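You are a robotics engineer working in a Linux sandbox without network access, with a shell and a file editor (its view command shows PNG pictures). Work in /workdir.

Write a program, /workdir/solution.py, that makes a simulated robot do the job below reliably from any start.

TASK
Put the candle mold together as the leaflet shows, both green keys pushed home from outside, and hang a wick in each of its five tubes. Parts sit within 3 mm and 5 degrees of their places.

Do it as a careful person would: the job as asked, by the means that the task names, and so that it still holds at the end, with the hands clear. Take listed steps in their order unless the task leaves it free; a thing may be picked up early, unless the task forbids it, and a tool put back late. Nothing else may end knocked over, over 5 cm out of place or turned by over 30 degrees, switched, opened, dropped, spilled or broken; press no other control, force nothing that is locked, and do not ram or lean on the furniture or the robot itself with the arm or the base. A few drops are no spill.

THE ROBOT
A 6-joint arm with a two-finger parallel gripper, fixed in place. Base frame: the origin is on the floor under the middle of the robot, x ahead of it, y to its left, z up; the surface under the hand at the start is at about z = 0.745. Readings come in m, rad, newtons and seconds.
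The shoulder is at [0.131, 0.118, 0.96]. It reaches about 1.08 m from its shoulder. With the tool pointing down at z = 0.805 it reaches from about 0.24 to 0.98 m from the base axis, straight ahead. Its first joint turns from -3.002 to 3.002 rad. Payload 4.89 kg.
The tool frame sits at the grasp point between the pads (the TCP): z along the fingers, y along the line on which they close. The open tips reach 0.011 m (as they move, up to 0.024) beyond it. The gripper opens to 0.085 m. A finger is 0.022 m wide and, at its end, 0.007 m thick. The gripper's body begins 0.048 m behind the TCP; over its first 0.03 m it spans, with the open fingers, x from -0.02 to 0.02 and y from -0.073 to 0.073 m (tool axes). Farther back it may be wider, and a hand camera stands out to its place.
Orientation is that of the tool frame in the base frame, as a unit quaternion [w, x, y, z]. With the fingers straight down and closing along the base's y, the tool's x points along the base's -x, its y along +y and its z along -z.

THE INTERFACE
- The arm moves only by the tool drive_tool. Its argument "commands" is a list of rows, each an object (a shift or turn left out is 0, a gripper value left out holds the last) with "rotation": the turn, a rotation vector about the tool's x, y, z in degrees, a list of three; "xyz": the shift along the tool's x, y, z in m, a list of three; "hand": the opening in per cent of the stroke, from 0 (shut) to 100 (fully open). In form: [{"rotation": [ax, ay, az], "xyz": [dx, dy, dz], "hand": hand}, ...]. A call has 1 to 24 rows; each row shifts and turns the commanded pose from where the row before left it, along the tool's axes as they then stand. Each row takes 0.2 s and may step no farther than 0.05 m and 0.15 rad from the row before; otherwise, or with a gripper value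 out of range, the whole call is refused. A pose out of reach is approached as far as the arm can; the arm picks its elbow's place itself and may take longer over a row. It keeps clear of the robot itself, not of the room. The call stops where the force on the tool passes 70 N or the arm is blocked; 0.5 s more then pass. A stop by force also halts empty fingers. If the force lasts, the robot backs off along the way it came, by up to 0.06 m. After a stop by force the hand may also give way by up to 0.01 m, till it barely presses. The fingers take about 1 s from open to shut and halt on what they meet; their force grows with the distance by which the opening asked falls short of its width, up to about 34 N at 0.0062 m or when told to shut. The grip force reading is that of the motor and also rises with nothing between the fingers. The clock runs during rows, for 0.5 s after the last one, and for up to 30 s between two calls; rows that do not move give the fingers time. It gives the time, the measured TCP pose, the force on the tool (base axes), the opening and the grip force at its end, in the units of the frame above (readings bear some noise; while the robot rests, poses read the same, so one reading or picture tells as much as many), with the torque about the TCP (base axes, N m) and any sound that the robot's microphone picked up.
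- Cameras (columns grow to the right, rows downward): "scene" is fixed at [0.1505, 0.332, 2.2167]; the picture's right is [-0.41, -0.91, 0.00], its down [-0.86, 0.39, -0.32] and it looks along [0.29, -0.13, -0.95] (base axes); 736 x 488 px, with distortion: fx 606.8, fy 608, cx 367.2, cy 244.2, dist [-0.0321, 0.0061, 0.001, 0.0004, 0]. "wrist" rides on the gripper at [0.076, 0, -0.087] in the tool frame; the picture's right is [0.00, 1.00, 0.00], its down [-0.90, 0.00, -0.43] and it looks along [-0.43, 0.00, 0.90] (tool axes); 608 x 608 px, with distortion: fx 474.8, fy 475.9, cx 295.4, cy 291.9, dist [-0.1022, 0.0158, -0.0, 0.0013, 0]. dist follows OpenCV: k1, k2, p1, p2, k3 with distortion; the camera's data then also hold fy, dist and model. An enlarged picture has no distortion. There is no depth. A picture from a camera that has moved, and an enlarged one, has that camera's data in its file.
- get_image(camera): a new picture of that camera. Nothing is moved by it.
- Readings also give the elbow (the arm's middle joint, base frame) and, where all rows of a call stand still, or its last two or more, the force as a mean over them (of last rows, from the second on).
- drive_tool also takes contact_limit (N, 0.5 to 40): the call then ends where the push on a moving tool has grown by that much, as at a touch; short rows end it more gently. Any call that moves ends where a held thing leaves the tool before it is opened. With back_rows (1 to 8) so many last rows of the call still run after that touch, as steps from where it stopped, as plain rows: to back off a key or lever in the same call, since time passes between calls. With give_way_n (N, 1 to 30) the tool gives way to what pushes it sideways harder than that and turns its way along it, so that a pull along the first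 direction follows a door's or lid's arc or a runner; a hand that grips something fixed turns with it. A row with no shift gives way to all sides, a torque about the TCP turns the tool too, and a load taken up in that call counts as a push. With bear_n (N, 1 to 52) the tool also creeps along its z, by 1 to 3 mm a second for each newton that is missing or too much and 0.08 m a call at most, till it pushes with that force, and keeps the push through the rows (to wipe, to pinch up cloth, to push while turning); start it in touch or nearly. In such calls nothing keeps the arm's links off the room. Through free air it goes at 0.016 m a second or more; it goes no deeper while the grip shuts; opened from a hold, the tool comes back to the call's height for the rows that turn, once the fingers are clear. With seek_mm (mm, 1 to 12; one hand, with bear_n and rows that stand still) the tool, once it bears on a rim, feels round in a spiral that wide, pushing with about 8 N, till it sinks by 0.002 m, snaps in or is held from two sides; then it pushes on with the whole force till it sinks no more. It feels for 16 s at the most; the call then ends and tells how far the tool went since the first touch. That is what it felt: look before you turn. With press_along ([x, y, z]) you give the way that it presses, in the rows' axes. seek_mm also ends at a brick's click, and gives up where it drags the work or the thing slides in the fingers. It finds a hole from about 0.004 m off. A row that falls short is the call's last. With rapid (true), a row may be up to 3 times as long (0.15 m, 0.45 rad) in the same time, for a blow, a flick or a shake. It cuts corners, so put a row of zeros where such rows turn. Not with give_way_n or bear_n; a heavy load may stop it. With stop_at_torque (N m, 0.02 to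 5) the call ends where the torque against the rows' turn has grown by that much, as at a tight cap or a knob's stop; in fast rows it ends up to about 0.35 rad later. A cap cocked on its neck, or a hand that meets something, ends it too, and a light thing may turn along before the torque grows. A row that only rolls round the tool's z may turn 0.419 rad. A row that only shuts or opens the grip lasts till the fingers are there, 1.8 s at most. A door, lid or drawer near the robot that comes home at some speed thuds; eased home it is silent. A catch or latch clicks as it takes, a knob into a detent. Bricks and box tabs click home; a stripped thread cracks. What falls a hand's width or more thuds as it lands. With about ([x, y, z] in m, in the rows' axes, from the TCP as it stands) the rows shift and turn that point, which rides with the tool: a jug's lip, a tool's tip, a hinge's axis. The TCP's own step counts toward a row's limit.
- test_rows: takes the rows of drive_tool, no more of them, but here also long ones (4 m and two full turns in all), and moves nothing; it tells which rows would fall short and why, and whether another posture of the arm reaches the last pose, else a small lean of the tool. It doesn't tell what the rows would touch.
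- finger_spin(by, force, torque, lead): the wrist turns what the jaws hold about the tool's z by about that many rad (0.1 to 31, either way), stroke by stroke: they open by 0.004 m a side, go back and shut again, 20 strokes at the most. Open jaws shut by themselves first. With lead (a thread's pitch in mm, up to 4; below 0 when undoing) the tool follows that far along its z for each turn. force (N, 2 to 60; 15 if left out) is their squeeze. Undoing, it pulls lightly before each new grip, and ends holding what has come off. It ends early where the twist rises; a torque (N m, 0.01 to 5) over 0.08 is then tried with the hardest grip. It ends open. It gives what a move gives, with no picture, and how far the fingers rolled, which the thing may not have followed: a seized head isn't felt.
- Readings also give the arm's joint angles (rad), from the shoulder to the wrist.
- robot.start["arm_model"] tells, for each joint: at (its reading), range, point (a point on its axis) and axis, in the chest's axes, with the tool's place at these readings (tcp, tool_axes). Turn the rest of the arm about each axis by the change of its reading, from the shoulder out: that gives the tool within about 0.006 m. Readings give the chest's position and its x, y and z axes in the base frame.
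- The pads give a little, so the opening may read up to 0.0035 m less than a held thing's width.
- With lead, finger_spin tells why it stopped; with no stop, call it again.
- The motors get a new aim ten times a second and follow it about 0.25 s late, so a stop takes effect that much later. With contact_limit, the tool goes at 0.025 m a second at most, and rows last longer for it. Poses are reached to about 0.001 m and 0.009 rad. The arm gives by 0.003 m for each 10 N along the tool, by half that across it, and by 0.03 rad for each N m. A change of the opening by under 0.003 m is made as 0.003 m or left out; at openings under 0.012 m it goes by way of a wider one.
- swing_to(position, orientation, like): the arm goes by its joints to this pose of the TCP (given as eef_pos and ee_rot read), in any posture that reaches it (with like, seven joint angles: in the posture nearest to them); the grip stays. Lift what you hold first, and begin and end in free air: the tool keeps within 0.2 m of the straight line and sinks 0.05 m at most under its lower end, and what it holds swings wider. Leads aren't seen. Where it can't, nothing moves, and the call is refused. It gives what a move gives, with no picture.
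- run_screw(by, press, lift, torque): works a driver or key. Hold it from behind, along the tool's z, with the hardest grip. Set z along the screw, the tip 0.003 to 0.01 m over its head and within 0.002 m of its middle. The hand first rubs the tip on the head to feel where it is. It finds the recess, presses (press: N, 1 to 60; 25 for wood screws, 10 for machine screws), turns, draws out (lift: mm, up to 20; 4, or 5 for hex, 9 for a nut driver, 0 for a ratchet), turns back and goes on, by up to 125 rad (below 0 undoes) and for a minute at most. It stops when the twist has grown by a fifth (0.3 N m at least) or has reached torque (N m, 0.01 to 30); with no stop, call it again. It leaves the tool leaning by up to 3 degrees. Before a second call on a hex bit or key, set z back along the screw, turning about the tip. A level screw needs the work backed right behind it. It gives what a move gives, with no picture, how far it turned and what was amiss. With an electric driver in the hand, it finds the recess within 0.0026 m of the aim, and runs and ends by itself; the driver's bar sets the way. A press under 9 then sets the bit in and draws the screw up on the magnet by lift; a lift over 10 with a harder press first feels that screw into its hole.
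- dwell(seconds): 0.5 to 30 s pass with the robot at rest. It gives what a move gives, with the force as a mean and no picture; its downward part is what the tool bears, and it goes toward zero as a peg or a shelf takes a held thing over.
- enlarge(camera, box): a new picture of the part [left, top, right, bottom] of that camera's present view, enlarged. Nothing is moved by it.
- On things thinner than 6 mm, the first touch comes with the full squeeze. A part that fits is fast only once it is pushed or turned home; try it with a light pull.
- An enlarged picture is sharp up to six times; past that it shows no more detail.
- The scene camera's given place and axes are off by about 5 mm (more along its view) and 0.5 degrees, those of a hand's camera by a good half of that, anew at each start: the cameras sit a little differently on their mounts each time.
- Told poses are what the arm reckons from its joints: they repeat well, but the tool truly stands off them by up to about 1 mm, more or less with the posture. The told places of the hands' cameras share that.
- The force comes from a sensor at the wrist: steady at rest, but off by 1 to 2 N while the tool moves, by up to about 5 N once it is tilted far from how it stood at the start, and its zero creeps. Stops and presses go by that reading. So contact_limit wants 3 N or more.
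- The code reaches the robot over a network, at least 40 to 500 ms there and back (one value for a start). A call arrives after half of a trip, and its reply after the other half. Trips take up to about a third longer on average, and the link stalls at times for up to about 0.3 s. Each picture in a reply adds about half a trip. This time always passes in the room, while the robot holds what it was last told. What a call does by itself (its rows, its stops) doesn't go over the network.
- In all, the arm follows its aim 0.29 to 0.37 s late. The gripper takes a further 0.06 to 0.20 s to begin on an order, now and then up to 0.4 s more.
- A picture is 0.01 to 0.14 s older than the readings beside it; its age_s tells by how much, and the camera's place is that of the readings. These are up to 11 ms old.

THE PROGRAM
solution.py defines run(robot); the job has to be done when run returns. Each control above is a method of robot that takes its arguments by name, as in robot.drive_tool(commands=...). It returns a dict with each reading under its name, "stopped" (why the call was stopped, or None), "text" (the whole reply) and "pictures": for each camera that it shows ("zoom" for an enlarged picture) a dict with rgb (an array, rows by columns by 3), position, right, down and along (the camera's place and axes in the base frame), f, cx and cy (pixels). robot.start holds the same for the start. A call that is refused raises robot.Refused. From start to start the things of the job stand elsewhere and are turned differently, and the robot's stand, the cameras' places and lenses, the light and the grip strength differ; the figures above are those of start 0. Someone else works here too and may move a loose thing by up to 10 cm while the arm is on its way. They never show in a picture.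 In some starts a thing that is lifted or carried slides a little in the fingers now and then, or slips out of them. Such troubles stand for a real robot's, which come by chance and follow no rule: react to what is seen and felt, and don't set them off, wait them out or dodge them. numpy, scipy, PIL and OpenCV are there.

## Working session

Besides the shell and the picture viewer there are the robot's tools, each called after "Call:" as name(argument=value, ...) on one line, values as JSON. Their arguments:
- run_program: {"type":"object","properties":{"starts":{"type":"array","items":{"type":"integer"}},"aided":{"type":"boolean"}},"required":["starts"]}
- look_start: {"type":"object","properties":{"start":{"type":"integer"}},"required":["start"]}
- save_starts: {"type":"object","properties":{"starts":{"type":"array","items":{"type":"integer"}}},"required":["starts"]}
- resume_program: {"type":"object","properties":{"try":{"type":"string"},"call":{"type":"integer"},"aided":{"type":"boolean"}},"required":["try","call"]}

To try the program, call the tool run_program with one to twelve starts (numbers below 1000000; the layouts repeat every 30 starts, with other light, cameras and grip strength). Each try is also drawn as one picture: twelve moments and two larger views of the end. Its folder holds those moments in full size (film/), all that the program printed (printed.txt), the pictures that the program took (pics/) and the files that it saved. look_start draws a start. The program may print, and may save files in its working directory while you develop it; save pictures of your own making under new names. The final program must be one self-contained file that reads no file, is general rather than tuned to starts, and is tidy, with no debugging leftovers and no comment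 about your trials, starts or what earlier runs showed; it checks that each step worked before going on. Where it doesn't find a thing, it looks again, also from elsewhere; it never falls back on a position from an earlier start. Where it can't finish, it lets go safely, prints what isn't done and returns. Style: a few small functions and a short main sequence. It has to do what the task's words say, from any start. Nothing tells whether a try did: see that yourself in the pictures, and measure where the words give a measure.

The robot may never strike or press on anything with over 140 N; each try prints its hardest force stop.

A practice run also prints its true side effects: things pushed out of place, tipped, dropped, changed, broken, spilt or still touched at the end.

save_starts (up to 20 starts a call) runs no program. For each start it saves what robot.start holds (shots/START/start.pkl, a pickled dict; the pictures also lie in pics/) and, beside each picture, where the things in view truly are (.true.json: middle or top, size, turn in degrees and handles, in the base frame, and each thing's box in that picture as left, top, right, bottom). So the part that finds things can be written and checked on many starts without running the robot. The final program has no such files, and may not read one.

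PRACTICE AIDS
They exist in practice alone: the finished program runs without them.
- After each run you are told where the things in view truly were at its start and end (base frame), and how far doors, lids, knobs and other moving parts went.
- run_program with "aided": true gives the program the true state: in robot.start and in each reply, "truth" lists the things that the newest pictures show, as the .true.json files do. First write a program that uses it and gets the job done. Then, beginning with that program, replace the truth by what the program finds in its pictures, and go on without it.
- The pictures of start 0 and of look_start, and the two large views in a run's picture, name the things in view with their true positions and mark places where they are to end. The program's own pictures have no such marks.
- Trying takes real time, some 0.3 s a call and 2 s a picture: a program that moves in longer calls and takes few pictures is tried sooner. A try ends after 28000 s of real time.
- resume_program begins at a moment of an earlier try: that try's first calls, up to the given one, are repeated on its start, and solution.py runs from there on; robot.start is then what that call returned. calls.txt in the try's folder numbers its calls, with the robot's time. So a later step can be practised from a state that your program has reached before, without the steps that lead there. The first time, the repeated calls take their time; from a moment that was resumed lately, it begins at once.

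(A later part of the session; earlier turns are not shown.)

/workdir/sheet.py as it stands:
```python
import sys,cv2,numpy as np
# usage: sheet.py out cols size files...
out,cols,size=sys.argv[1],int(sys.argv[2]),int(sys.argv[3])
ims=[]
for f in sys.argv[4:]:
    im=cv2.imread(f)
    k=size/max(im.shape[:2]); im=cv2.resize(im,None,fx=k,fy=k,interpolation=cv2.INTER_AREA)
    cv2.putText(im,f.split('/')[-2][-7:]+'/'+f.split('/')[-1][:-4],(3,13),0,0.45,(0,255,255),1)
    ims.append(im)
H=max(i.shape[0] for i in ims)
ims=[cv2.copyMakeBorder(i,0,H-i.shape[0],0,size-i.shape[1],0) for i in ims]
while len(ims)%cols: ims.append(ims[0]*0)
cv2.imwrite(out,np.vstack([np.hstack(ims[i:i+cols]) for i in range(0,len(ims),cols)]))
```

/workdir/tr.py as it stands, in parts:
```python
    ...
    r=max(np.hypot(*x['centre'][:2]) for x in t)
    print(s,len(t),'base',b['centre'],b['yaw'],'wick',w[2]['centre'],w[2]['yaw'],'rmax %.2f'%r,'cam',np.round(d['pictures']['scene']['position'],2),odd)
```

View /workdir/v/a.png

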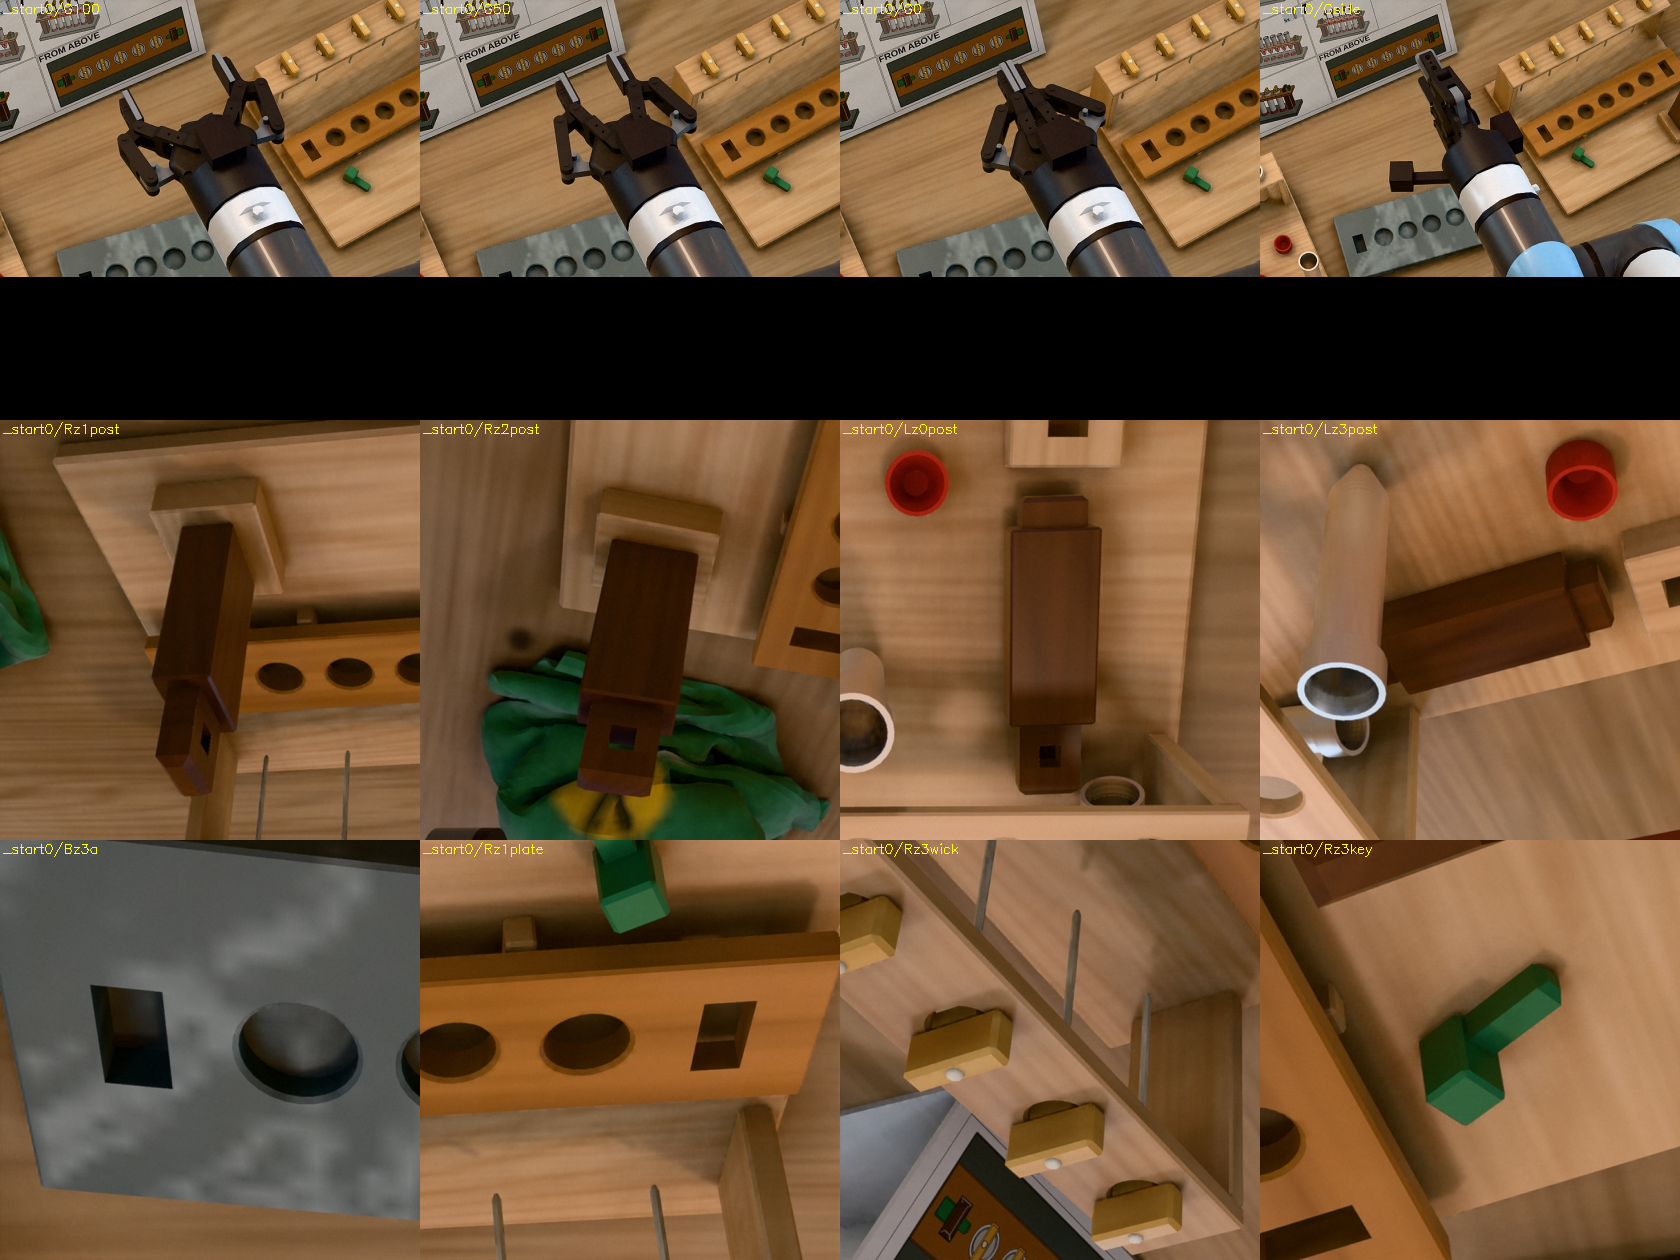

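```bash
cd /workdir; mkdir -p src; cat > src/a_geo.py <<'E'
import itertools

import cv2
import numpy as np
from scipy.optimize import least_squares
from scipy.spatial import ConvexHull
from scipy.spatial.transform import Rotation

MM = 0.001
UP = np.array([0.0, 0.0, 1.0])


# ---------------------------------------------------------------- poses (4 x 4 matrices)

def pose(p=(0, 0, 0), rot=None):
    T = np.eye(4)
    T[:3, 3] = p
    if rot is not None:
        T[:3, :3] = rot
    return T


def turn(axis, degrees):
    return pose(rot=Rotation.from_euler(axis, degrees, degrees=True).as_matrix())


def shift(x=0.0, y=0.0, z=0.0):
    return pose((x, y, z))


def twist(v):
    """The pose for a shift v[:3] and a rotation vector v[3:]."""
    return pose(v[:3], cv2.Rodrigues(np.array(v[3:], float))[0])


def inv(T):
    return pose(-T[:3, :3].T @ T[:3, 3], T[:3, :3].T)


def apply(T, points):
    return np.asarray(points) @ T[:3, :3].T + T[:3, 3]


def unit(v):
    return v / (np.linalg.norm(v, axis=-1, keepdims=True) + 1e-12)


def heading(v):
    return np.degrees(np.arctan2(v[1], v[0]))


def angle(a, b):
    return np.degrees(np.arccos(np.clip(unit(a) @ unit(b), -1, 1)))


def gap(A, B):
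    """The distance (m) and the turn (degrees) between two poses."""
    cosine = (np.trace(A[:3, :3].T @ B[:3, :3]) - 1) / 2
    return np.linalg.norm(A[:3, 3] - B[:3, 3]), np.degrees(np.arccos(np.clip(cosine, -1, 1)))


def frame(p, z, x):
    """The pose at p with the given z axis and its x axis as near to x as can be."""
    z = unit(np.asarray(z, float))
    y = unit(np.cross(z, x))
    return pose(p, np.column_stack([np.cross(y, z), y, z]))


# ---------------------------------------------------------------- shapes (sizes in mm)

def box(x, y, z, bevel=0.0):
    """The corners of a box with the given ranges and bevelled edges."""
    corners = np.array(list(itertools.product(x, y, z)), float)
    inward = np.sign(corners.mean(0) - corners) * bevel
    return np.vstack([corners + inward * (1 - keep) for keep in np.eye(3)])


def ring(r, z, x=0.0, y=0.0, n=32):
    a = np.arange(n) * 2 * np.pi / n
    return np.column_stack([x + r * np.cos(a), y + r * np.sin(a), np.full(n, float(z))])


def lathe(*radii_and_heights):
    return np.vstack([ring(r, z) for r, z in radii_and_heights])


def oblong(half_x, half_y, z, x=0.0, y=0.0):
    return np.array([[x + i * half_x, y + j * half_y, z] for i, j in ((1, 1), (-1, 1), (-1, -1), (1, -1))], float)


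def along_edge(a, b, spacing):
    n = max(1, round(np.linalg.norm(b - a) / spacing))
    return a + np.outer((np.arange(n) + 0.5) / n, b - a)


class Shape:
    """Convex solids and the rims of holes in their faces, with points sampled along all edges."""

    def __init__(self, solids, rims=(), spacing=2.0):
        self.solids = [np.asarray(s, float) * MM for s in solids]
        self.corners = np.vstack(self.solids)
        self.middle = (self.corners.min(0) + self.corners.max(0)) / 2
        self.radius = np.linalg.norm(self.corners - self.middle, axis=1).max()
        hulls = [ConvexHull(s) for s in self.solids]
        self.planes = [np.unique(h.equations.round(7), axis=0) for h in hulls]
        rows = [row for i, hull in enumerate(hulls) for row in self.hull_edges(i, hull, spacing * MM)]
        for loop, normal in rims:
            for a, b in zip(loop * MM, np.roll(loop * MM, 1, 0)):
                rows += [(p, unit(b - a), normal, normal, np.ones(3)) for p in along_edge(a, b, spacing * MM)]
        self.points, self.tangents, self.left, self.right, rim = np.array(rows, float).transpose(1, 0, 2)
        self.rim = rim[:, 0] > 0
        self.crease = self.rim | ((self.left * self.right).sum(1) < 0.5)

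    def hull_edges(self, index, hull, spacing):
        others = self.planes[:index] + self.planes[index + 1:]
        for i, neighbours in enumerate(hull.neighbors):
            for k, j in enumerate(neighbours):
                left, right = hull.equations[i, :3], hull.equations[j, :3]
                if j > i and left @ right < 0.9999:
                    a, b = hull.points[np.delete(hull.simplices[i], k)]
                    for p in along_edge(a, b, spacing):
                        if all((q[:, :3] @ p + q[:, 3]).max() > 1e-5 for q in others):
                            yield p, unit(b - a), left, right, np.zeros(3)

    def distance(self, points):
        """A lower bound of each point's distance to the shape (in its frame), negative inside."""
        return np.min([(points @ q[:, :3].T + q[:, 3]).max(-1) for q in self.planes], axis=0)

    def hides(self, points, eye, slack=0.4 * MM):
        """Which points the shape hides from the eye (all in its frame)."""
        rays = unit(eye - points)
        hidden = np.zeros(len(points), bool)
        for q in self.planes:
            rate = rays @ q[:, :3].T
            rate[np.abs(rate) < 1e-9] = 1e-9
            t = -(points @ q[:, :3].T + q[:, 3]) / rate
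            enter = np.where(rate < 0, t, 0).max(1).clip(0)
            hidden |= np.where(rate > 0, t, np.inf).min(1) > enter + slack
        return hidden
E
cat > dev.py <<'E'
import pickle,glob,os
exec(open('/workdir/src/a_geo.py').read())
def load(f): return pickle.load(open(f,'rb'))
def camT(P):
    R=np.column_stack([P['right'],P['down'],P['along']]); u,s,vt=np.linalg.svd(R)
    return pose(P['position'],u@vt)
def project(P,T,X):
    c=apply(inv(T),X); x=c[...,0]/c[...,2]; y=c[...,1]/c[...,2]
    if 'dist' in P:
        k1,k2,p1,p2,k3=P['dist']; r2=x*x+y*y; s=1+r2*(k1+r2*(k2+r2*k3))
        x,y=x*s+2*p1*x*y+p2*(r2+2*x*x), y*s+p1*(r2+2*y*y)+2*p2*x*y
    return np.stack([P['cx']+P['f']*x,P['cy']+P.get('fy',P['f'])*y],-1)
def rect(P,C,T,xr,yr,ppm,grid=10):
    xs=np.arange(xr[0],xr[1],1/ppm); ys=np.arange(yr[1],yr[0],-1/ppm)
    X,Y=np.meshgrid(xs,ys); W=apply(T,np.stack([X,Y,0*X],-1)*MM)
    uv=project(P,C,W).astype(np.float32)
    im=cv2.remap(P['rgb'][:,:,::-1].copy(),uv[...,0],uv[...,1],cv2.INTER_CUBIC)
    im=(255*(im/255.)**0.6).astype(np.uint8); o=im.copy()
    for x in np.arange(np.ceil(xr[0]/grid)*grid,xr[1],grid):
        u=int(round((x-xr[0])*ppm)); cv2.line(o,(u,0),(u,o.shape[0]),(255,255,0),1); cv2.putText(im,'%d'%x,(u+1,10),0,0.33,(255,0,0),1)
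    for y in np.arange(np.ceil(yr[0]/grid)*grid,yr[1],grid):
        v=int(round((yr[1]-y)*ppm)); cv2.line(o,(0,v),(o.shape[1],v),(255,255,0),1); cv2.putText(im,'%d'%y,(1,v-1),0,0.33,(255,0,0),1)
    return cv2.addWeighted(im,0.8,o,0.2,0)
E
cat > t.py <<'E'
from dev import *
ims=[]
for n,side in (('G100',0),('G50',0),('G25',0),('Gside',1)):
    P=load(f'runs/006_start0/{n}.pkl'); T=pose(P['eef'],P['R'])
    A=T@pose(rot=np.array([[0,0,1],[1,0,0],[0,1,0]])) if not side else T@pose(rot=np.array([[1,0,0],[0,0,-1],[0,1,0]]))
    ims.append(rect(P,camT(P),A,(-100,110),(-190,40),3,20))
cv2.imwrite('v/a.png',np.vstack([np.hstack(ims[:2]),np.hstack(ims[2:])]))
E
python3 t.py
```

```text
(no output)
```

View /workdir/v/a.png

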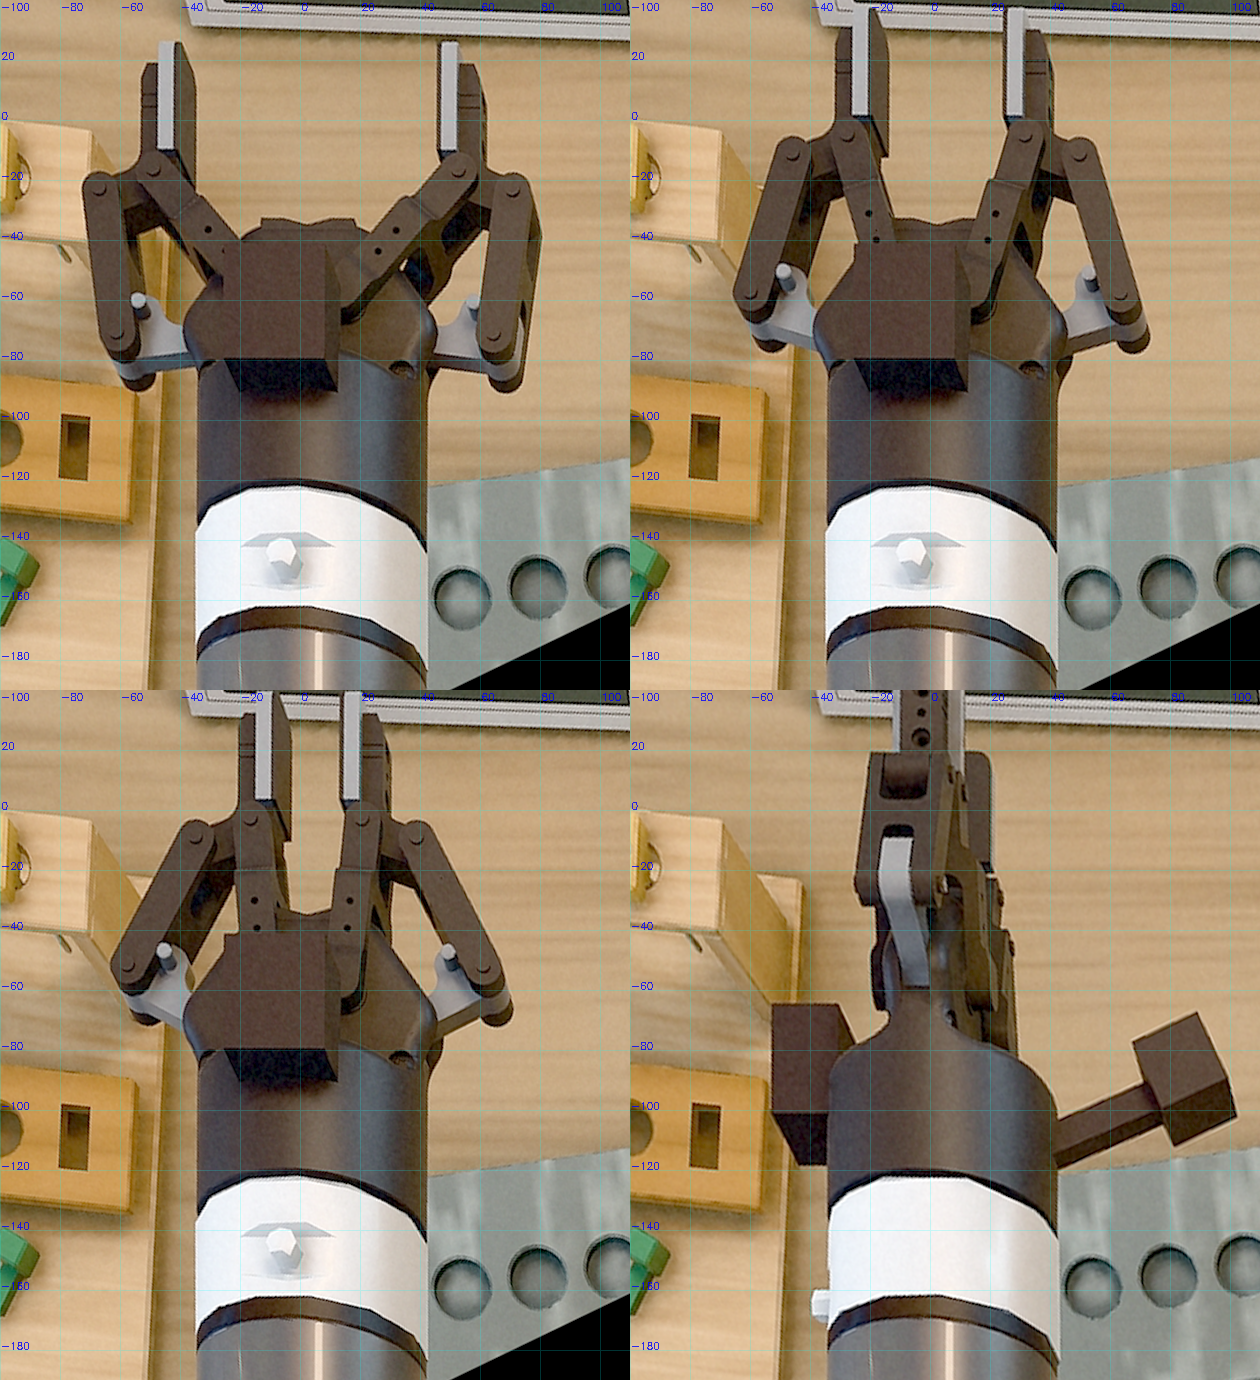

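```bash
cd /workdir
cat > t.py <<'E'
from dev import *
np.set_printoptions(precision=2,suppress=True,linewidth=200)
def Rq(q): return Rotation.from_quat([q[1],q[2],q[3],q[0]]).as_matrix()
for f in sorted(glob.glob('runs/006_start0/[BLR]?.pkl'))[::2]:
    P=load(f); M=inv(pose(P['eef'],P['R']))@camT(P)
    print(f[-6:],M[:3,3]*1000,Rotation.from_matrix(M[:3,:3]).as_euler('xyz',degrees=True),P['age_s'])
for s in range(0,30,4):
    d=load(f'shots/{s}/start.pkl');P=d['pictures']['wrist']; M=inv(pose(d['eef_pos'],Rq(d['ee_rot'])))@camT(P)
    print(s,M[:3,3]*1000,Rotation.from_matrix(M[:3,:3]).as_euler('xyz',degrees=True),P['f'],P['cx'],P['cy'],P['rgb'].shape,P['dist'])
P=load('runs/006_start0/B8.pkl'); T=shift(0.583,0.112,0.763)@turn('z',82)
a=rect(P,camT(P),T,(-145,145),(-60,60),5)
P=load('runs/006_start0/R0.pkl'); T=shift(0.728,-0.197,0.777)@turn('z',96)
b=rect(P,camT(P),T,(-145,145),(30,130),5)
cv2.imwrite('v/a.png',np.vstack([a,b]))
E
python3 t.py
```

```text
B0.pkl [ 76.84   0.14 -86.62] [-25.37   0.09  90.01] 0.026
B2.pkl [ 76.02  -0.95 -86.45] [-25.36  -0.05  90.01] 0.048
B4.pkl [ 76.61   0.37 -86.9 ] [-25.53   0.17  90.09] 0.039
B6.pkl [ 76.05   0.53 -86.42] [-25.69  -0.01  89.96] 0.048
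B8.pkl [ 77.03  -0.38 -86.35] [-25.34   0.04  90.  ] 0.04
L1.pkl [ 76.74   0.04 -87.1 ] [-25.24   0.05  90.11] 0.031
L3.pkl [ 77.17   0.65 -86.45] [-25.64   0.16  90.13] 0.03
R1.pkl [ 76.81  -0.54 -86.91] [-25.33   0.1   90.08] 0.027
R3.pkl [ 76.72   0.45 -86.77] [-25.58   0.18  90.07] 0.034
0 [ 77.1  -0.2 -86.6] [-25.38   0.08  90.05] 474.8 295.4 291.9 (608, 608, 3) [-0.1   0.02 -0.    0.    0.  ]
4 [ 75.8   -0.12 -86.3 ] [-25.5    0.03  90.11] 474.8 295.4 291.9 (608, 608, 3) [-0.1   0.02 -0.    0.    0.  ]
8 [ 76.07  -0.53 -86.75] [-25.58  -0.1   90.02] 474.8 295.4 291.9 (608, 608, 3) [-0.1   0.02 -0.    0.    0.  ]
12 [ 75.57  -0.12 -86.45] [-25.51   0.15  90.08] 474.8 295.4 291.9 (608, 608, 3) [-0.1   0.02 -0.    0.    0.  ]
16 [ 75.5  -0.1 -86.7] [-25.44  -0.02  89.98] 474.8 295.4 291.9 (608, 608, 3) [-0.1   0.02 -0.    0.    0.  ]
20 [ 76.53   0.3  -86.65] [-25.36  -0.05  90.03] 474.8 295.4 291.9 (608, 608, 3) [-0.1   0.02 -0.    0.    0.  ]
24 [ 76.27  -0.7  -86.55] [-25.53  -0.01  89.98] 474.8 295.4 291.9 (608, 608, 3) [-0.1   0.02 -0.    0.    0.  ]
28 [ 75.93  -0.4  -86.85] [-25.47  -0.07  90.02] 474.8 295.4 291.9 (608, 608, 3) [-0.1   0.02 -0.    0.    0.  ]
```

View /workdir/v/a.png

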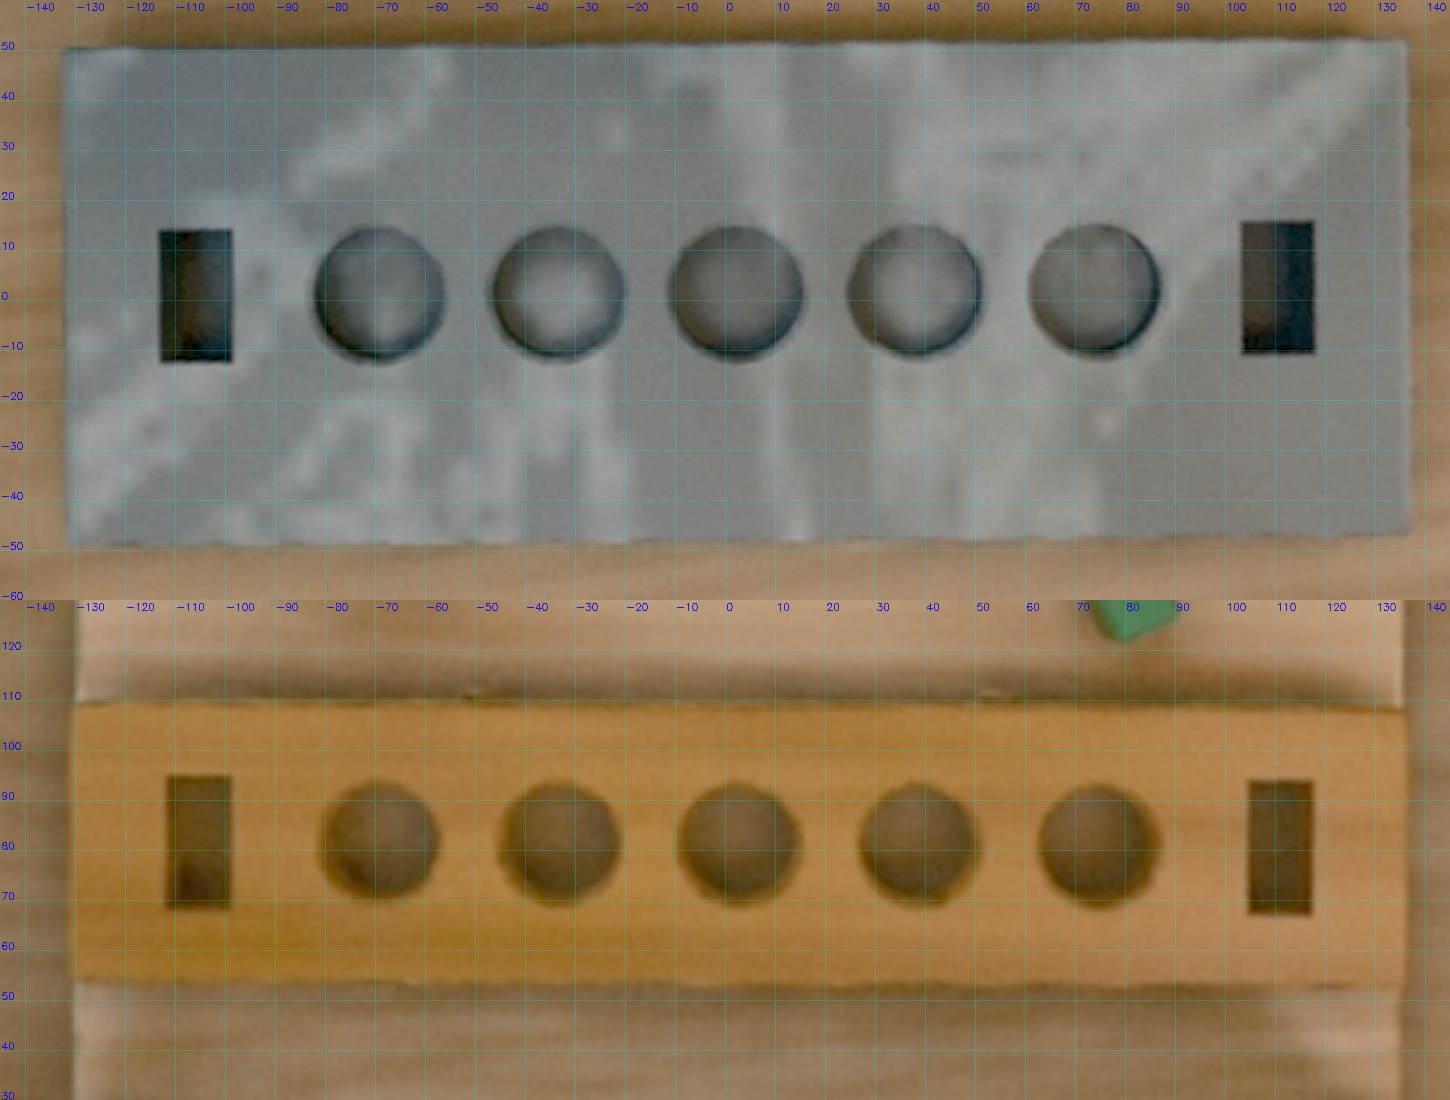

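```bash
cd /workdir; cat > src/c_view.py <<'E'


# ---------------------------------------------------------------- pictures and model fitting

class View:
    """A picture with its camera. `mount` corrects the told camera pose; `blinds` are things in front."""

    def __init__(self, picture, mount=np.eye(4), blinds=()):
        self.rgb = np.ascontiguousarray(picture["rgb"])
        self.lab = cv2.GaussianBlur(cv2.cvtColor(self.rgb.astype(np.float32) / 255, cv2.COLOR_RGB2Lab), (0, 0), 0.8)
        self.size = np.array(self.rgb.shape[1::-1])
        self.focal = np.array([picture["f"], picture.get("fy", picture["f"])])
        self.centre = np.array([picture["cx"], picture["cy"]])
        self.dist = np.array(picture.get("dist", np.zeros(5)), float)
        self.told = frame(picture["position"], picture["along"], picture["right"])
        self.blinds = list(blinds)
        self.remount(mount)

    def remount(self, mount):
        self.camera = self.told @ mount
        self.eye = self.camera[:3, 3]

    def project(self, points, camera=None):
        camera = self.camera if camera is None else camera
        local = (points - camera[:3, 3]) @ camera[:3, :3]
        xy = (local[..., :2] / np.maximum(local[..., 2:], 0.01)).clip(-1.5, 1.5)
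        k1, k2, p1, p2, k3 = self.dist
        x, y = xy[..., 0], xy[..., 1]
        r2 = x * x + y * y
        radial = 1 + r2 * (k1 + r2 * (k2 + r2 * k3))
        bent = np.stack([x * radial + 2 * p1 * x * y + p2 * (r2 + 2 * x * x),
                         y * radial + p1 * (r2 + 2 * y * y) + 2 * p2 * x * y], -1)
        return bent * self.focal + self.centre

    def rays(self, pixels):
        xy = ((np.asarray(pixels, float) - self.centre) / self.focal).reshape(-1, 1, 2)
        xy = cv2.undistortPoints(xy, np.eye(3), self.dist).reshape(-1, 2)
        return unit(np.column_stack([xy, np.ones(len(xy))]) @ self.camera[:3, :3].T)

    def on_level(self, pixels, z):
        rays = self.rays(pixels)
        return self.eye + rays * ((z - self.eye[2]) / np.minimum(rays[:, 2], -1e-3))[:, None]

    def pixel_size(self, points):
        return np.maximum((points - self.eye) @ self.camera[:3, 2], 0.01) / self.focal[0]

    def sees(self, points, others=()):
        pixels = self.project(points)
        seen = ((pixels > 3) & (pixels < self.size - 4)).all(1)
        for shape, T in [*self.blinds, *others]:
            local, eye = apply(inv(T), points), apply(inv(T), self.eye)
            near = seen & (np.linalg.norm(np.cross(unit(local - eye), shape.middle - eye), axis=1) < shape.radius)
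            if near.any():
                seen[near] = ~shape.hides(local[near], eye)
        return seen


def sample(image, pixels):
    pixels = pixels.astype(np.float32)
    return cv2.remap(image, pixels[..., 0], pixels[..., 1], cv2.INTER_LINEAR, borderMode=cv2.BORDER_REPLICATE)


def visible_edges(view, shape, T, others=()):
    """The indices of the shape's edge points that show in the view."""
    eye = apply(inv(T), view.eye)
    sight = unit(eye - shape.points)
    left, right = (sight * shape.left).sum(1), (sight * shape.right).sum(1)
    shown = np.where(shape.rim, left > 0.15, (left * right < 0) | (shape.crease & (left > 0) & (right > 0)))
    index = np.flatnonzero(shown)
    index = index[~shape.hides(shape.points[index] + 0.2 * MM * sight[index], eye)]
    return index[view.sees(apply(T, shape.points[index]), others)]


def match_edges(view, shape, T, reach, others=()):
    """For each visible edge point: the point, its normal in the picture, the best picture edge
    within `reach` (m) along that normal, and that edge's strength."""
    index = visible_edges(view, shape, T, others)
    if len(index) < 3:
        return np.zeros((0, 3)), np.zeros((0, 2)), np.zeros((0, 2)), np.zeros(0)
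    points = apply(T, shape.points[index])
    pixels = view.project(points)
    along = unit(view.project(points + 1e-4 * shape.tangents[index] @ T[:3, :3].T) - pixels)
    normal = along[:, ::-1] * (1, -1)
    span = max(2.0, reach / np.median(view.pixel_size(points)))
    stride = max(0.7, span / 10)
    steps = np.arange(-int(span / stride) - 2, int(span / stride) + 3) * stride
    lines = pixels[:, None] + steps[None, :, None] * normal[:, None]
    colour = sum(sample(view.lab, lines + k * along[:, None]) for k in (-1.5, 0, 1.5)) / 3
    slope = np.linalg.norm(colour[:, 2:] - colour[:, :-2], axis=2)
    before, here, after = slope[:, :-2], slope[:, 1:-1], slope[:, 2:]
    peaks = np.where((here >= before) & (here > after), here, 0)
    best = (np.sqrt(peaks) * np.exp(-0.7 * (steps[2:-2] / span) ** 2)).argmax(1)
    pick = np.arange(len(best)), best
    fraction = (0.5 * (before - after) / np.minimum(before - 2 * here + after, -1e-6))[pick].clip(-1, 1)
    offset = steps[2:-2][best] + fraction * stride
    return shape.points[index], normal, pixels + offset[:, None] * normal, peaks[pick]


def edge_errors(view, T, match, camera=None):
    points, normal, found, _ = match
    points = apply(T, points)
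    return ((view.project(points, camera) - found) * normal).sum(1) * view.pixel_size(points)


def robust_step(errors, count, weight, scale, stiffness):
    """Minimises errors(v) over v by reweighted least squares on its linearisation at 0."""
    e = errors(np.zeros(count))
    J = np.column_stack([(errors(1e-5 * d) - e) / 1e-5 for d in np.eye(count)])
    v = np.zeros(count)
    for _ in range(4):
        w = weight / (1 + ((e + J @ v) / scale) ** 2) ** 2
        v = -np.linalg.solve(J.T @ (J * w[:, None]) + np.diag(stiffness), J.T @ (w * e))
    return v


FLAT = (0, 1, 5)
FREE = (0, 1, 2, 3, 4, 5)


def refine(views, shape, T, reaches=(3, 2, 1, 1), free=FREE, others=()):
    """Moves the shape till its edges lie on the pictures' edges; reaches are search widths in mm."""
    for reach in reaches:
        matches = [match_edges(view, shape, T, reach * MM, others) for view in views]
        weight = np.concatenate([m[3] for m in matches]).clip(0, 6) / 6
        if weight.sum() < 5:
            break
        centre = pose(apply(T, shape.middle))

        def moved(v):
            return centre @ twist(np.eye(6)[:, free] @ v) @ inv(centre) @ T

        def errors(v):
            trial = moved(v)
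            return np.concatenate([edge_errors(view, trial, m) for view, m in zip(views, matches)])

        stiffness = np.repeat([0.1, 0.1 * shape.radius ** 2], 3)[list(free)]
        T = moved(robust_step(errors, len(free), weight, 0.7 * reach * MM, stiffness))
    return T


def support(views, shape, T, tolerance=0.6, others=()):
    """The share of the shape's visible edge points that lie on a picture edge."""
    hits = []
    for view in views:
        limit = max(tolerance * MM, view.pixel_size(T[:3, 3]))
        match = match_edges(view, shape, T, 2.5 * limit, others)
        hits.append((np.abs(edge_errors(view, T, match)) < limit) * (match[3] / 4).clip(0, 1))
    hits = np.concatenate(hits)
    return hits.sum() / (len(hits) + 8)
E
cat >> dev.py <<'E'
exec(open('/workdir/src/c_view.py').read())
np.set_printoptions(precision=2,suppress=True,linewidth=200)
def draw(view,items,k=1,crop=None,gamma=0.7):
    im=(255*(view.rgb[:,:,::-1]/255.)**gamma).astype(np.uint8); im=cv2.resize(im,None,fx=k,fy=k,interpolation=cv2.INTER_CUBIC)
    for j,(shape,T) in enumerate(items):
        idx=visible_edges(view,shape,T)
        for u in view.project(apply(T,shape.points[idx])):
            u=(u+0.5)*k-0.5; cv2.circle(im,(int(u[0]*16),int(u[1]*16)),12,[(255,255,0),(0,255,0),(255,0,255),(255,0,0)][j%4],-1,cv2.LINE_AA,4)
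    return im
def show(T): return '%s rpy %s'%(np.round(T[:3,3]*1000,1),np.round(Rotation.from_matrix(T[:3,:3]).as_euler('xyz',degrees=True),2))
E
cat > t.py <<'E'
from dev import *
base=Shape([box((-135,135),(-50,50),(-18,0))],[(ring(13.4,0,x),UP) for x in (-72,-36,0,36,72)]+[(oblong(7.3,13.3,0,x),UP) for x in (-108,108)],3)
T0=shift(0.583,0.112,0.763)@turn('z',82)
Ps=[load(f'runs/006_start0/B{i}.pkl') for i in range(9)]
cams=[]
for P in Ps:
    v=View(P); T=refine([v],base,T0,(6,4,3,2,1.5,1,1,1)); cams.append(inv(T)@v.camera)
    print(show(T),'%.2f'%support([v],base,T))
pts=base.corners
for name,H in (('cam',[View(P).told for P in Ps]),('tool',[pose(P['eef'],P['R'])@inv(pose(Ps[0]['eef'],Ps[0]['R']))@View(Ps[0]).told for P in Ps])):
    def res(x):
        C=twist(x[:6]); B=T0@twist(x[6:])
        return np.concatenate([(apply(h@C@inv(c),pts[:8])-apply(B,pts[:8])).ravel() for h,c in zip(H,cams)])*1000
    r=least_squares(res,np.zeros(12)); print(name,np.sqrt((r.fun**2).mean()),r.x*1000,show(T0@twist(r.x[6:])))
    print(r.fun.reshape(9,8,3).mean(1).T)
E
python3 t.py
```

```text
[581.9 114.6 762.7] rpy [ 0.4  -0.04 82.45] 0.97
[584.3 112.6 762.6] rpy [ 0.57  0.07 82.41] 0.96
[584.3 111.7 760.2] rpy [-0.67  0.63 82.22] 0.90
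[581.1 114.  762.4] rpy [ 0.23  0.13 82.3 ] 0.81
[579.9 112.9 761.9] rpy [-0.12 -0.59 82.32] 0.96
[579.5 112.4 763. ] rpy [-0.32 -0.32 82.35] 0.96
[580.7 110.1 762.7] rpy [ 0.38 -0.51 82.38] 0.91
[579.6 113.4 762.8] rpy [-0.38 -0.13 82.47] 0.97
[581.9 114.5 762.4] rpy [ 0.13  0.04 82.43] 0.92
cam 0.6428242946435224 [-3.39  1.65  0.56  5.16  2.37  3.8  -0.12  1.15 -0.92  2.77 -1.54  4.26] [581.8 112.  762.1] rpy [ 0.16 -0.09 82.24]
[[ 0.05  0.01  0.35 -0.72  0.31  0.02 -0.06 -0.26  0.31]
 [ 0.18  0.1  -0.81 -0.31  0.54  0.03  0.15  0.23 -0.1 ]
 [ 0.4   0.33 -2.14  0.08 -0.45  0.68  0.42  0.54  0.15]]
tool 0.6100212888442466 [-3.63  2.14  0.98  3.54  1.64  1.96 -0.07 -0.21 -1.02  0.63 -0.26  5.83] [583.2 111.9 762. ] rpy [ 0.04 -0.02 82.33]
[[-0.18 -0.15  0.37 -0.67  0.21 -0.1   0.07  0.11  0.34]
 [-0.26 -0.09 -0.73 -0.01  0.59  0.09 -0.02  0.2   0.25]
 [ 0.3   0.5  -1.77  0.38 -0.91  0.54  0.21  0.44  0.3 ]]
```

```bash
cd /workdir; cat > t.py <<'E'
from dev import *
Ps=[load(f) for f in sorted(glob.glob('runs/006_start0/[BLR]?.pkl'))]
H=[pose(P['eef'],P['R']) for P in Ps]; C=[View(P).told for P in Ps]
M0=inv(H[0])@C[0]
def res(x,mode):
    out=[]
    for h,c in zip(H,C):
        m=h@M0@twist(x[:6]); w=twist(x[6:])
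        if mode==0: m=pose(m[:3,3]+w[:3,3],w[:3,:3]@m[:3,:3])
        elif mode==1: m=w@m
        d=inv(c)@m
        out.append(np.r_[d[:3,3],0.2*cv2.Rodrigues(d[:3,:3])[0].ravel()])
    return np.concatenate(out)*1000
for mode in (0,1,2):
    r=least_squares(res,np.zeros(12),args=(mode,)); print(mode,r.fun.reshape(-1,6).std(0),r.x*1000,show(M0@twist(r.x[:6])))
for n in ('L0','Lz0cup','Lz0post','Lz0tube'):
    P=load(f'runs/006_start0/{n}.pkl'); print(P['position']*1000,P['along']*1000,P['f'],P['cx'],P['cy'])
E
python3 t.py
```

```text
0 [0.19 0.18 0.12 0.16 0.12 0.11] [-0.12  0.41  0.28 -2.07 -1.73  0.36 -0.67 -0.28 -0.01  1.73  2.22  0.66] [ 76.4   0.  -86.5] rpy [-25.49   0.01  90.07]
1 [0.19 0.2  0.17 0.25 0.12 0.14] [-0.05  0.33  0.32 -1.96 -1.12  0.5  -2.56  0.08  0.96  0.56  1.81  0.41] [ 76.4   0.1 -86.5] rpy [-25.48   0.04  90.06]
2 [0.55 0.33 0.29 0.42 0.24 0.24] [-0.2   0.13  0.09 -1.1  -0.54  0.37  0.    0.    0.    0.    0.    0.  ] [ 76.7  -0.1 -86.6] rpy [-25.43   0.07  90.04]
[ 581.1  429.1 1158.9] [ 297.8    6.6 -954.7] 474.8 295.4 291.9
[ 581.1  429.1 1158.9] [ 297.7    6.6 -954.7] 2811.8 228.5 1111.2
[ 581.1  429.1 1158.9] [ 297.7    6.6 -954.7] 1366.5 62.6 484.3
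[ 581.1  429.  1158.9] [ 297.7    6.6 -954.7] 1533.9 364.9 400.4
```

```bash
cd /workdir
cat >> dev.py <<'E'
NOM=shift(0.0764,0,-0.0865)@turn('z',90)@turn('x',-25.49)
def fingers(w):
    h=w*500; t=11+np.sqrt(57.5**2-(h-5.7)**2)-44
    return Shape([b*[1,s,1] for s in (1,-1) for b in (box((-13,13),(h-2,h+14),(t-40,t+2)),box((-22,22),(h-2,h+34),(t-60,t-34)))]+[box((-22,22),(-75,75),(-90,-45))],spacing=50)
def mkview(f,mount=np.eye(4)):
    P=load(f); v=View(P,mount); v.blinds=[(fingers(P.get('width',0.085)),v.told@inv(NOM))]; return v
def fitdims(views,make,dims,T,free=FREE,reaches=(2,1,1,.6,.6,.4,.4),fixed=(),others=()):
    names=[k for k in dims if k not in fixed]
    for reach in reaches:
        sh=make(**dims); Js=[];es=[];ws=[]
        alt=[make(**{**dims,k:dims[k]+1e-3}) for k in names]
        from scipy.spatial import cKDTree
        trees=[cKDTree(a.points) for a in alt]
        for v in views:
            m=match_edges(v,sh,T,reach*MM,others)
            if len(m[0])==0: continue
            e=edge_errors(v,T,m); cols=[]
            for d in free:
                c=pose(T[:3,3]); cols.append((edge_errors(v,c@twist(np.eye(6)[d]*1e-6)@inv(c)@T,m)-e)/1e-6)
            for a,t in zip(alt,trees):
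                dd,i=t.query(m[0]); cols.append(np.where(dd<1e-5,(edge_errors(v,T,(a.points[i],)+m[1:])-e)/1e-6,0))
            Js.append(np.column_stack(cols));es.append(e);ws.append(m[3].clip(0,6)/6)
        J=np.vstack(Js);e=np.concatenate(es);w=np.concatenate(ws)
        x=robust_step(lambda x:e+J@x,J.shape[1],w,0.6*reach*MM,np.r_[np.array([.1,.1,.1,1e-5,1e-5,1e-5])[list(free)],np.full(len(names),.5)])
        c=pose(T[:3,3]); T=c@twist(np.eye(6)[:,free]@x[:len(free)])@inv(c)@T
        dims={**dims,**{k:dims[k]+1000*d for k,d in zip(names,x[len(free):])}}
    print({k:round(float(v),2) for k,v in dims.items()},show(T),'sup %.2f'%support(views,make(**dims),T))
    return dims,T
E
cat > t.py <<'E'
from dev import *
def mk(L,W,r,p,q,mx,my,b): return Shape([box((-L,L),(-W,W),(-18,0),b)],[(ring(r,0,x*p),UP) for x in range(-2,3)]+[(oblong(mx,my,0,x*q),UP) for x in (-1,1)],3)
dims=dict(L=135,W=50,r=13.6,p=36,q=108,mx=7.3,my=13.3,b=0.5)
T=shift(0.582,0.112,0.763)@turn('z',82.3)
views=[mkview(f) for f in sorted(glob.glob('runs/006_start0/B*.pkl'))]
C=twist(np.array([-3.39,1.65,0.56,5.16,2.37,3.8])/1000)
for rnd in range(2):
  base=mk(**dims)
  for reach in (2,1.5,1,1,1):
    for v in views: v.remount(C)
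    ms=[match_edges(v,base,T,reach*MM) for v in views]
    w=np.concatenate([m[3] for m in ms]).clip(0,6)/6
    f=lambda x:np.concatenate([edge_errors(v,T@twist(x[6:]),m,v.told@C@twist(x[:6])) for v,m in zip(views,ms)])
    x=robust_step(f,12,w,0.7*reach*MM,np.full(12,1e-4)); C=C@twist(x[:6]); T=T@twist(x[6:])
  print(show(C),show(T),np.median(np.abs(f(x)))*1000)
  for v in views: v.remount(C)
  dims,T=fitdims(views,mk,dims,T,fixed=('L','W'))
for v in views: print(show(refine([v],base,T,(1,1,1),FLAT)))
np.save('v/C0.npy',C)
cv2.imwrite('v/a.png',np.hstack([draw(views[i],[(mk(**dims),T)]) for i in (2,9,12)]))
E
python3 t.py
```

```text
[-2.1  0.4  0.9] rpy [ 0.13 -0.22  0.99] [581.9 112.1 762.1] rpy [ 0.43 -0.3  81.43] 0.22754053276209277
{'L': 135.0, 'W': 50.0, 'r': 13.6, 'p': 35.89, 'q': 108.32, 'mx': 7.4, 'my': 13.46, 'b': 0.29} [581.9 112.1 761.9] rpy [ 0.51 -0.31 81.45] sup 0.91
[-2.2  0.4  0.8] rpy [ 0.13 -0.22  1.05] [581.9 112.1 762. ] rpy [ 0.48 -0.35 81.38] 0.2060943729139337
{'L': 135.0, 'W': 50.0, 'r': 13.6, 'p': 35.9, 'q': 108.36, 'mx': 7.4, 'my': 13.48, 'b': 0.14} [581.9 112.1 761.9] rpy [ 0.68 -0.35 81.4 ] sup 0.91
[581.9 112.2 761.9] rpy [ 0.68 -0.35 81.42]
[581.9 112.1 761.9] rpy [ 0.68 -0.35 81.37]
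[581.8 111.9 761.9] rpy [ 0.68 -0.35 81.38]
[581.6 111.8 761.9] rpy [ 0.68 -0.35 81.31]
[582.1 112.2 761.9] rpy [ 0.68 -0.35 81.41]
[581.8 112.  761.9] rpy [ 0.68 -0.35 81.3 ]
[581.8 112.1 761.9] rpy [ 0.68 -0.35 81.31]
[581.8 112.1 761.9] rpy [ 0.68 -0.35 81.42]
[582.  112.  761.9] rpy [ 0.68 -0.35 81.41]
[582.1 112.3 761.9] rpy [ 0.68 -0.35 81.34]
[582.1 112.4 761.9] rpy [ 0.68 -0.35 81.5 ]
[581.7 112.1 761.9] rpy [ 0.68 -0.35 81.51]
[581.8 112.3 761.9] rpy [ 0.68 -0.35 81.18]
[582.2 112.2 761.9] rpy [ 0.68 -0.35 81.17]
[582.2 112.7 761.9] rpy [ 0.68 -0.35 81.67]
```

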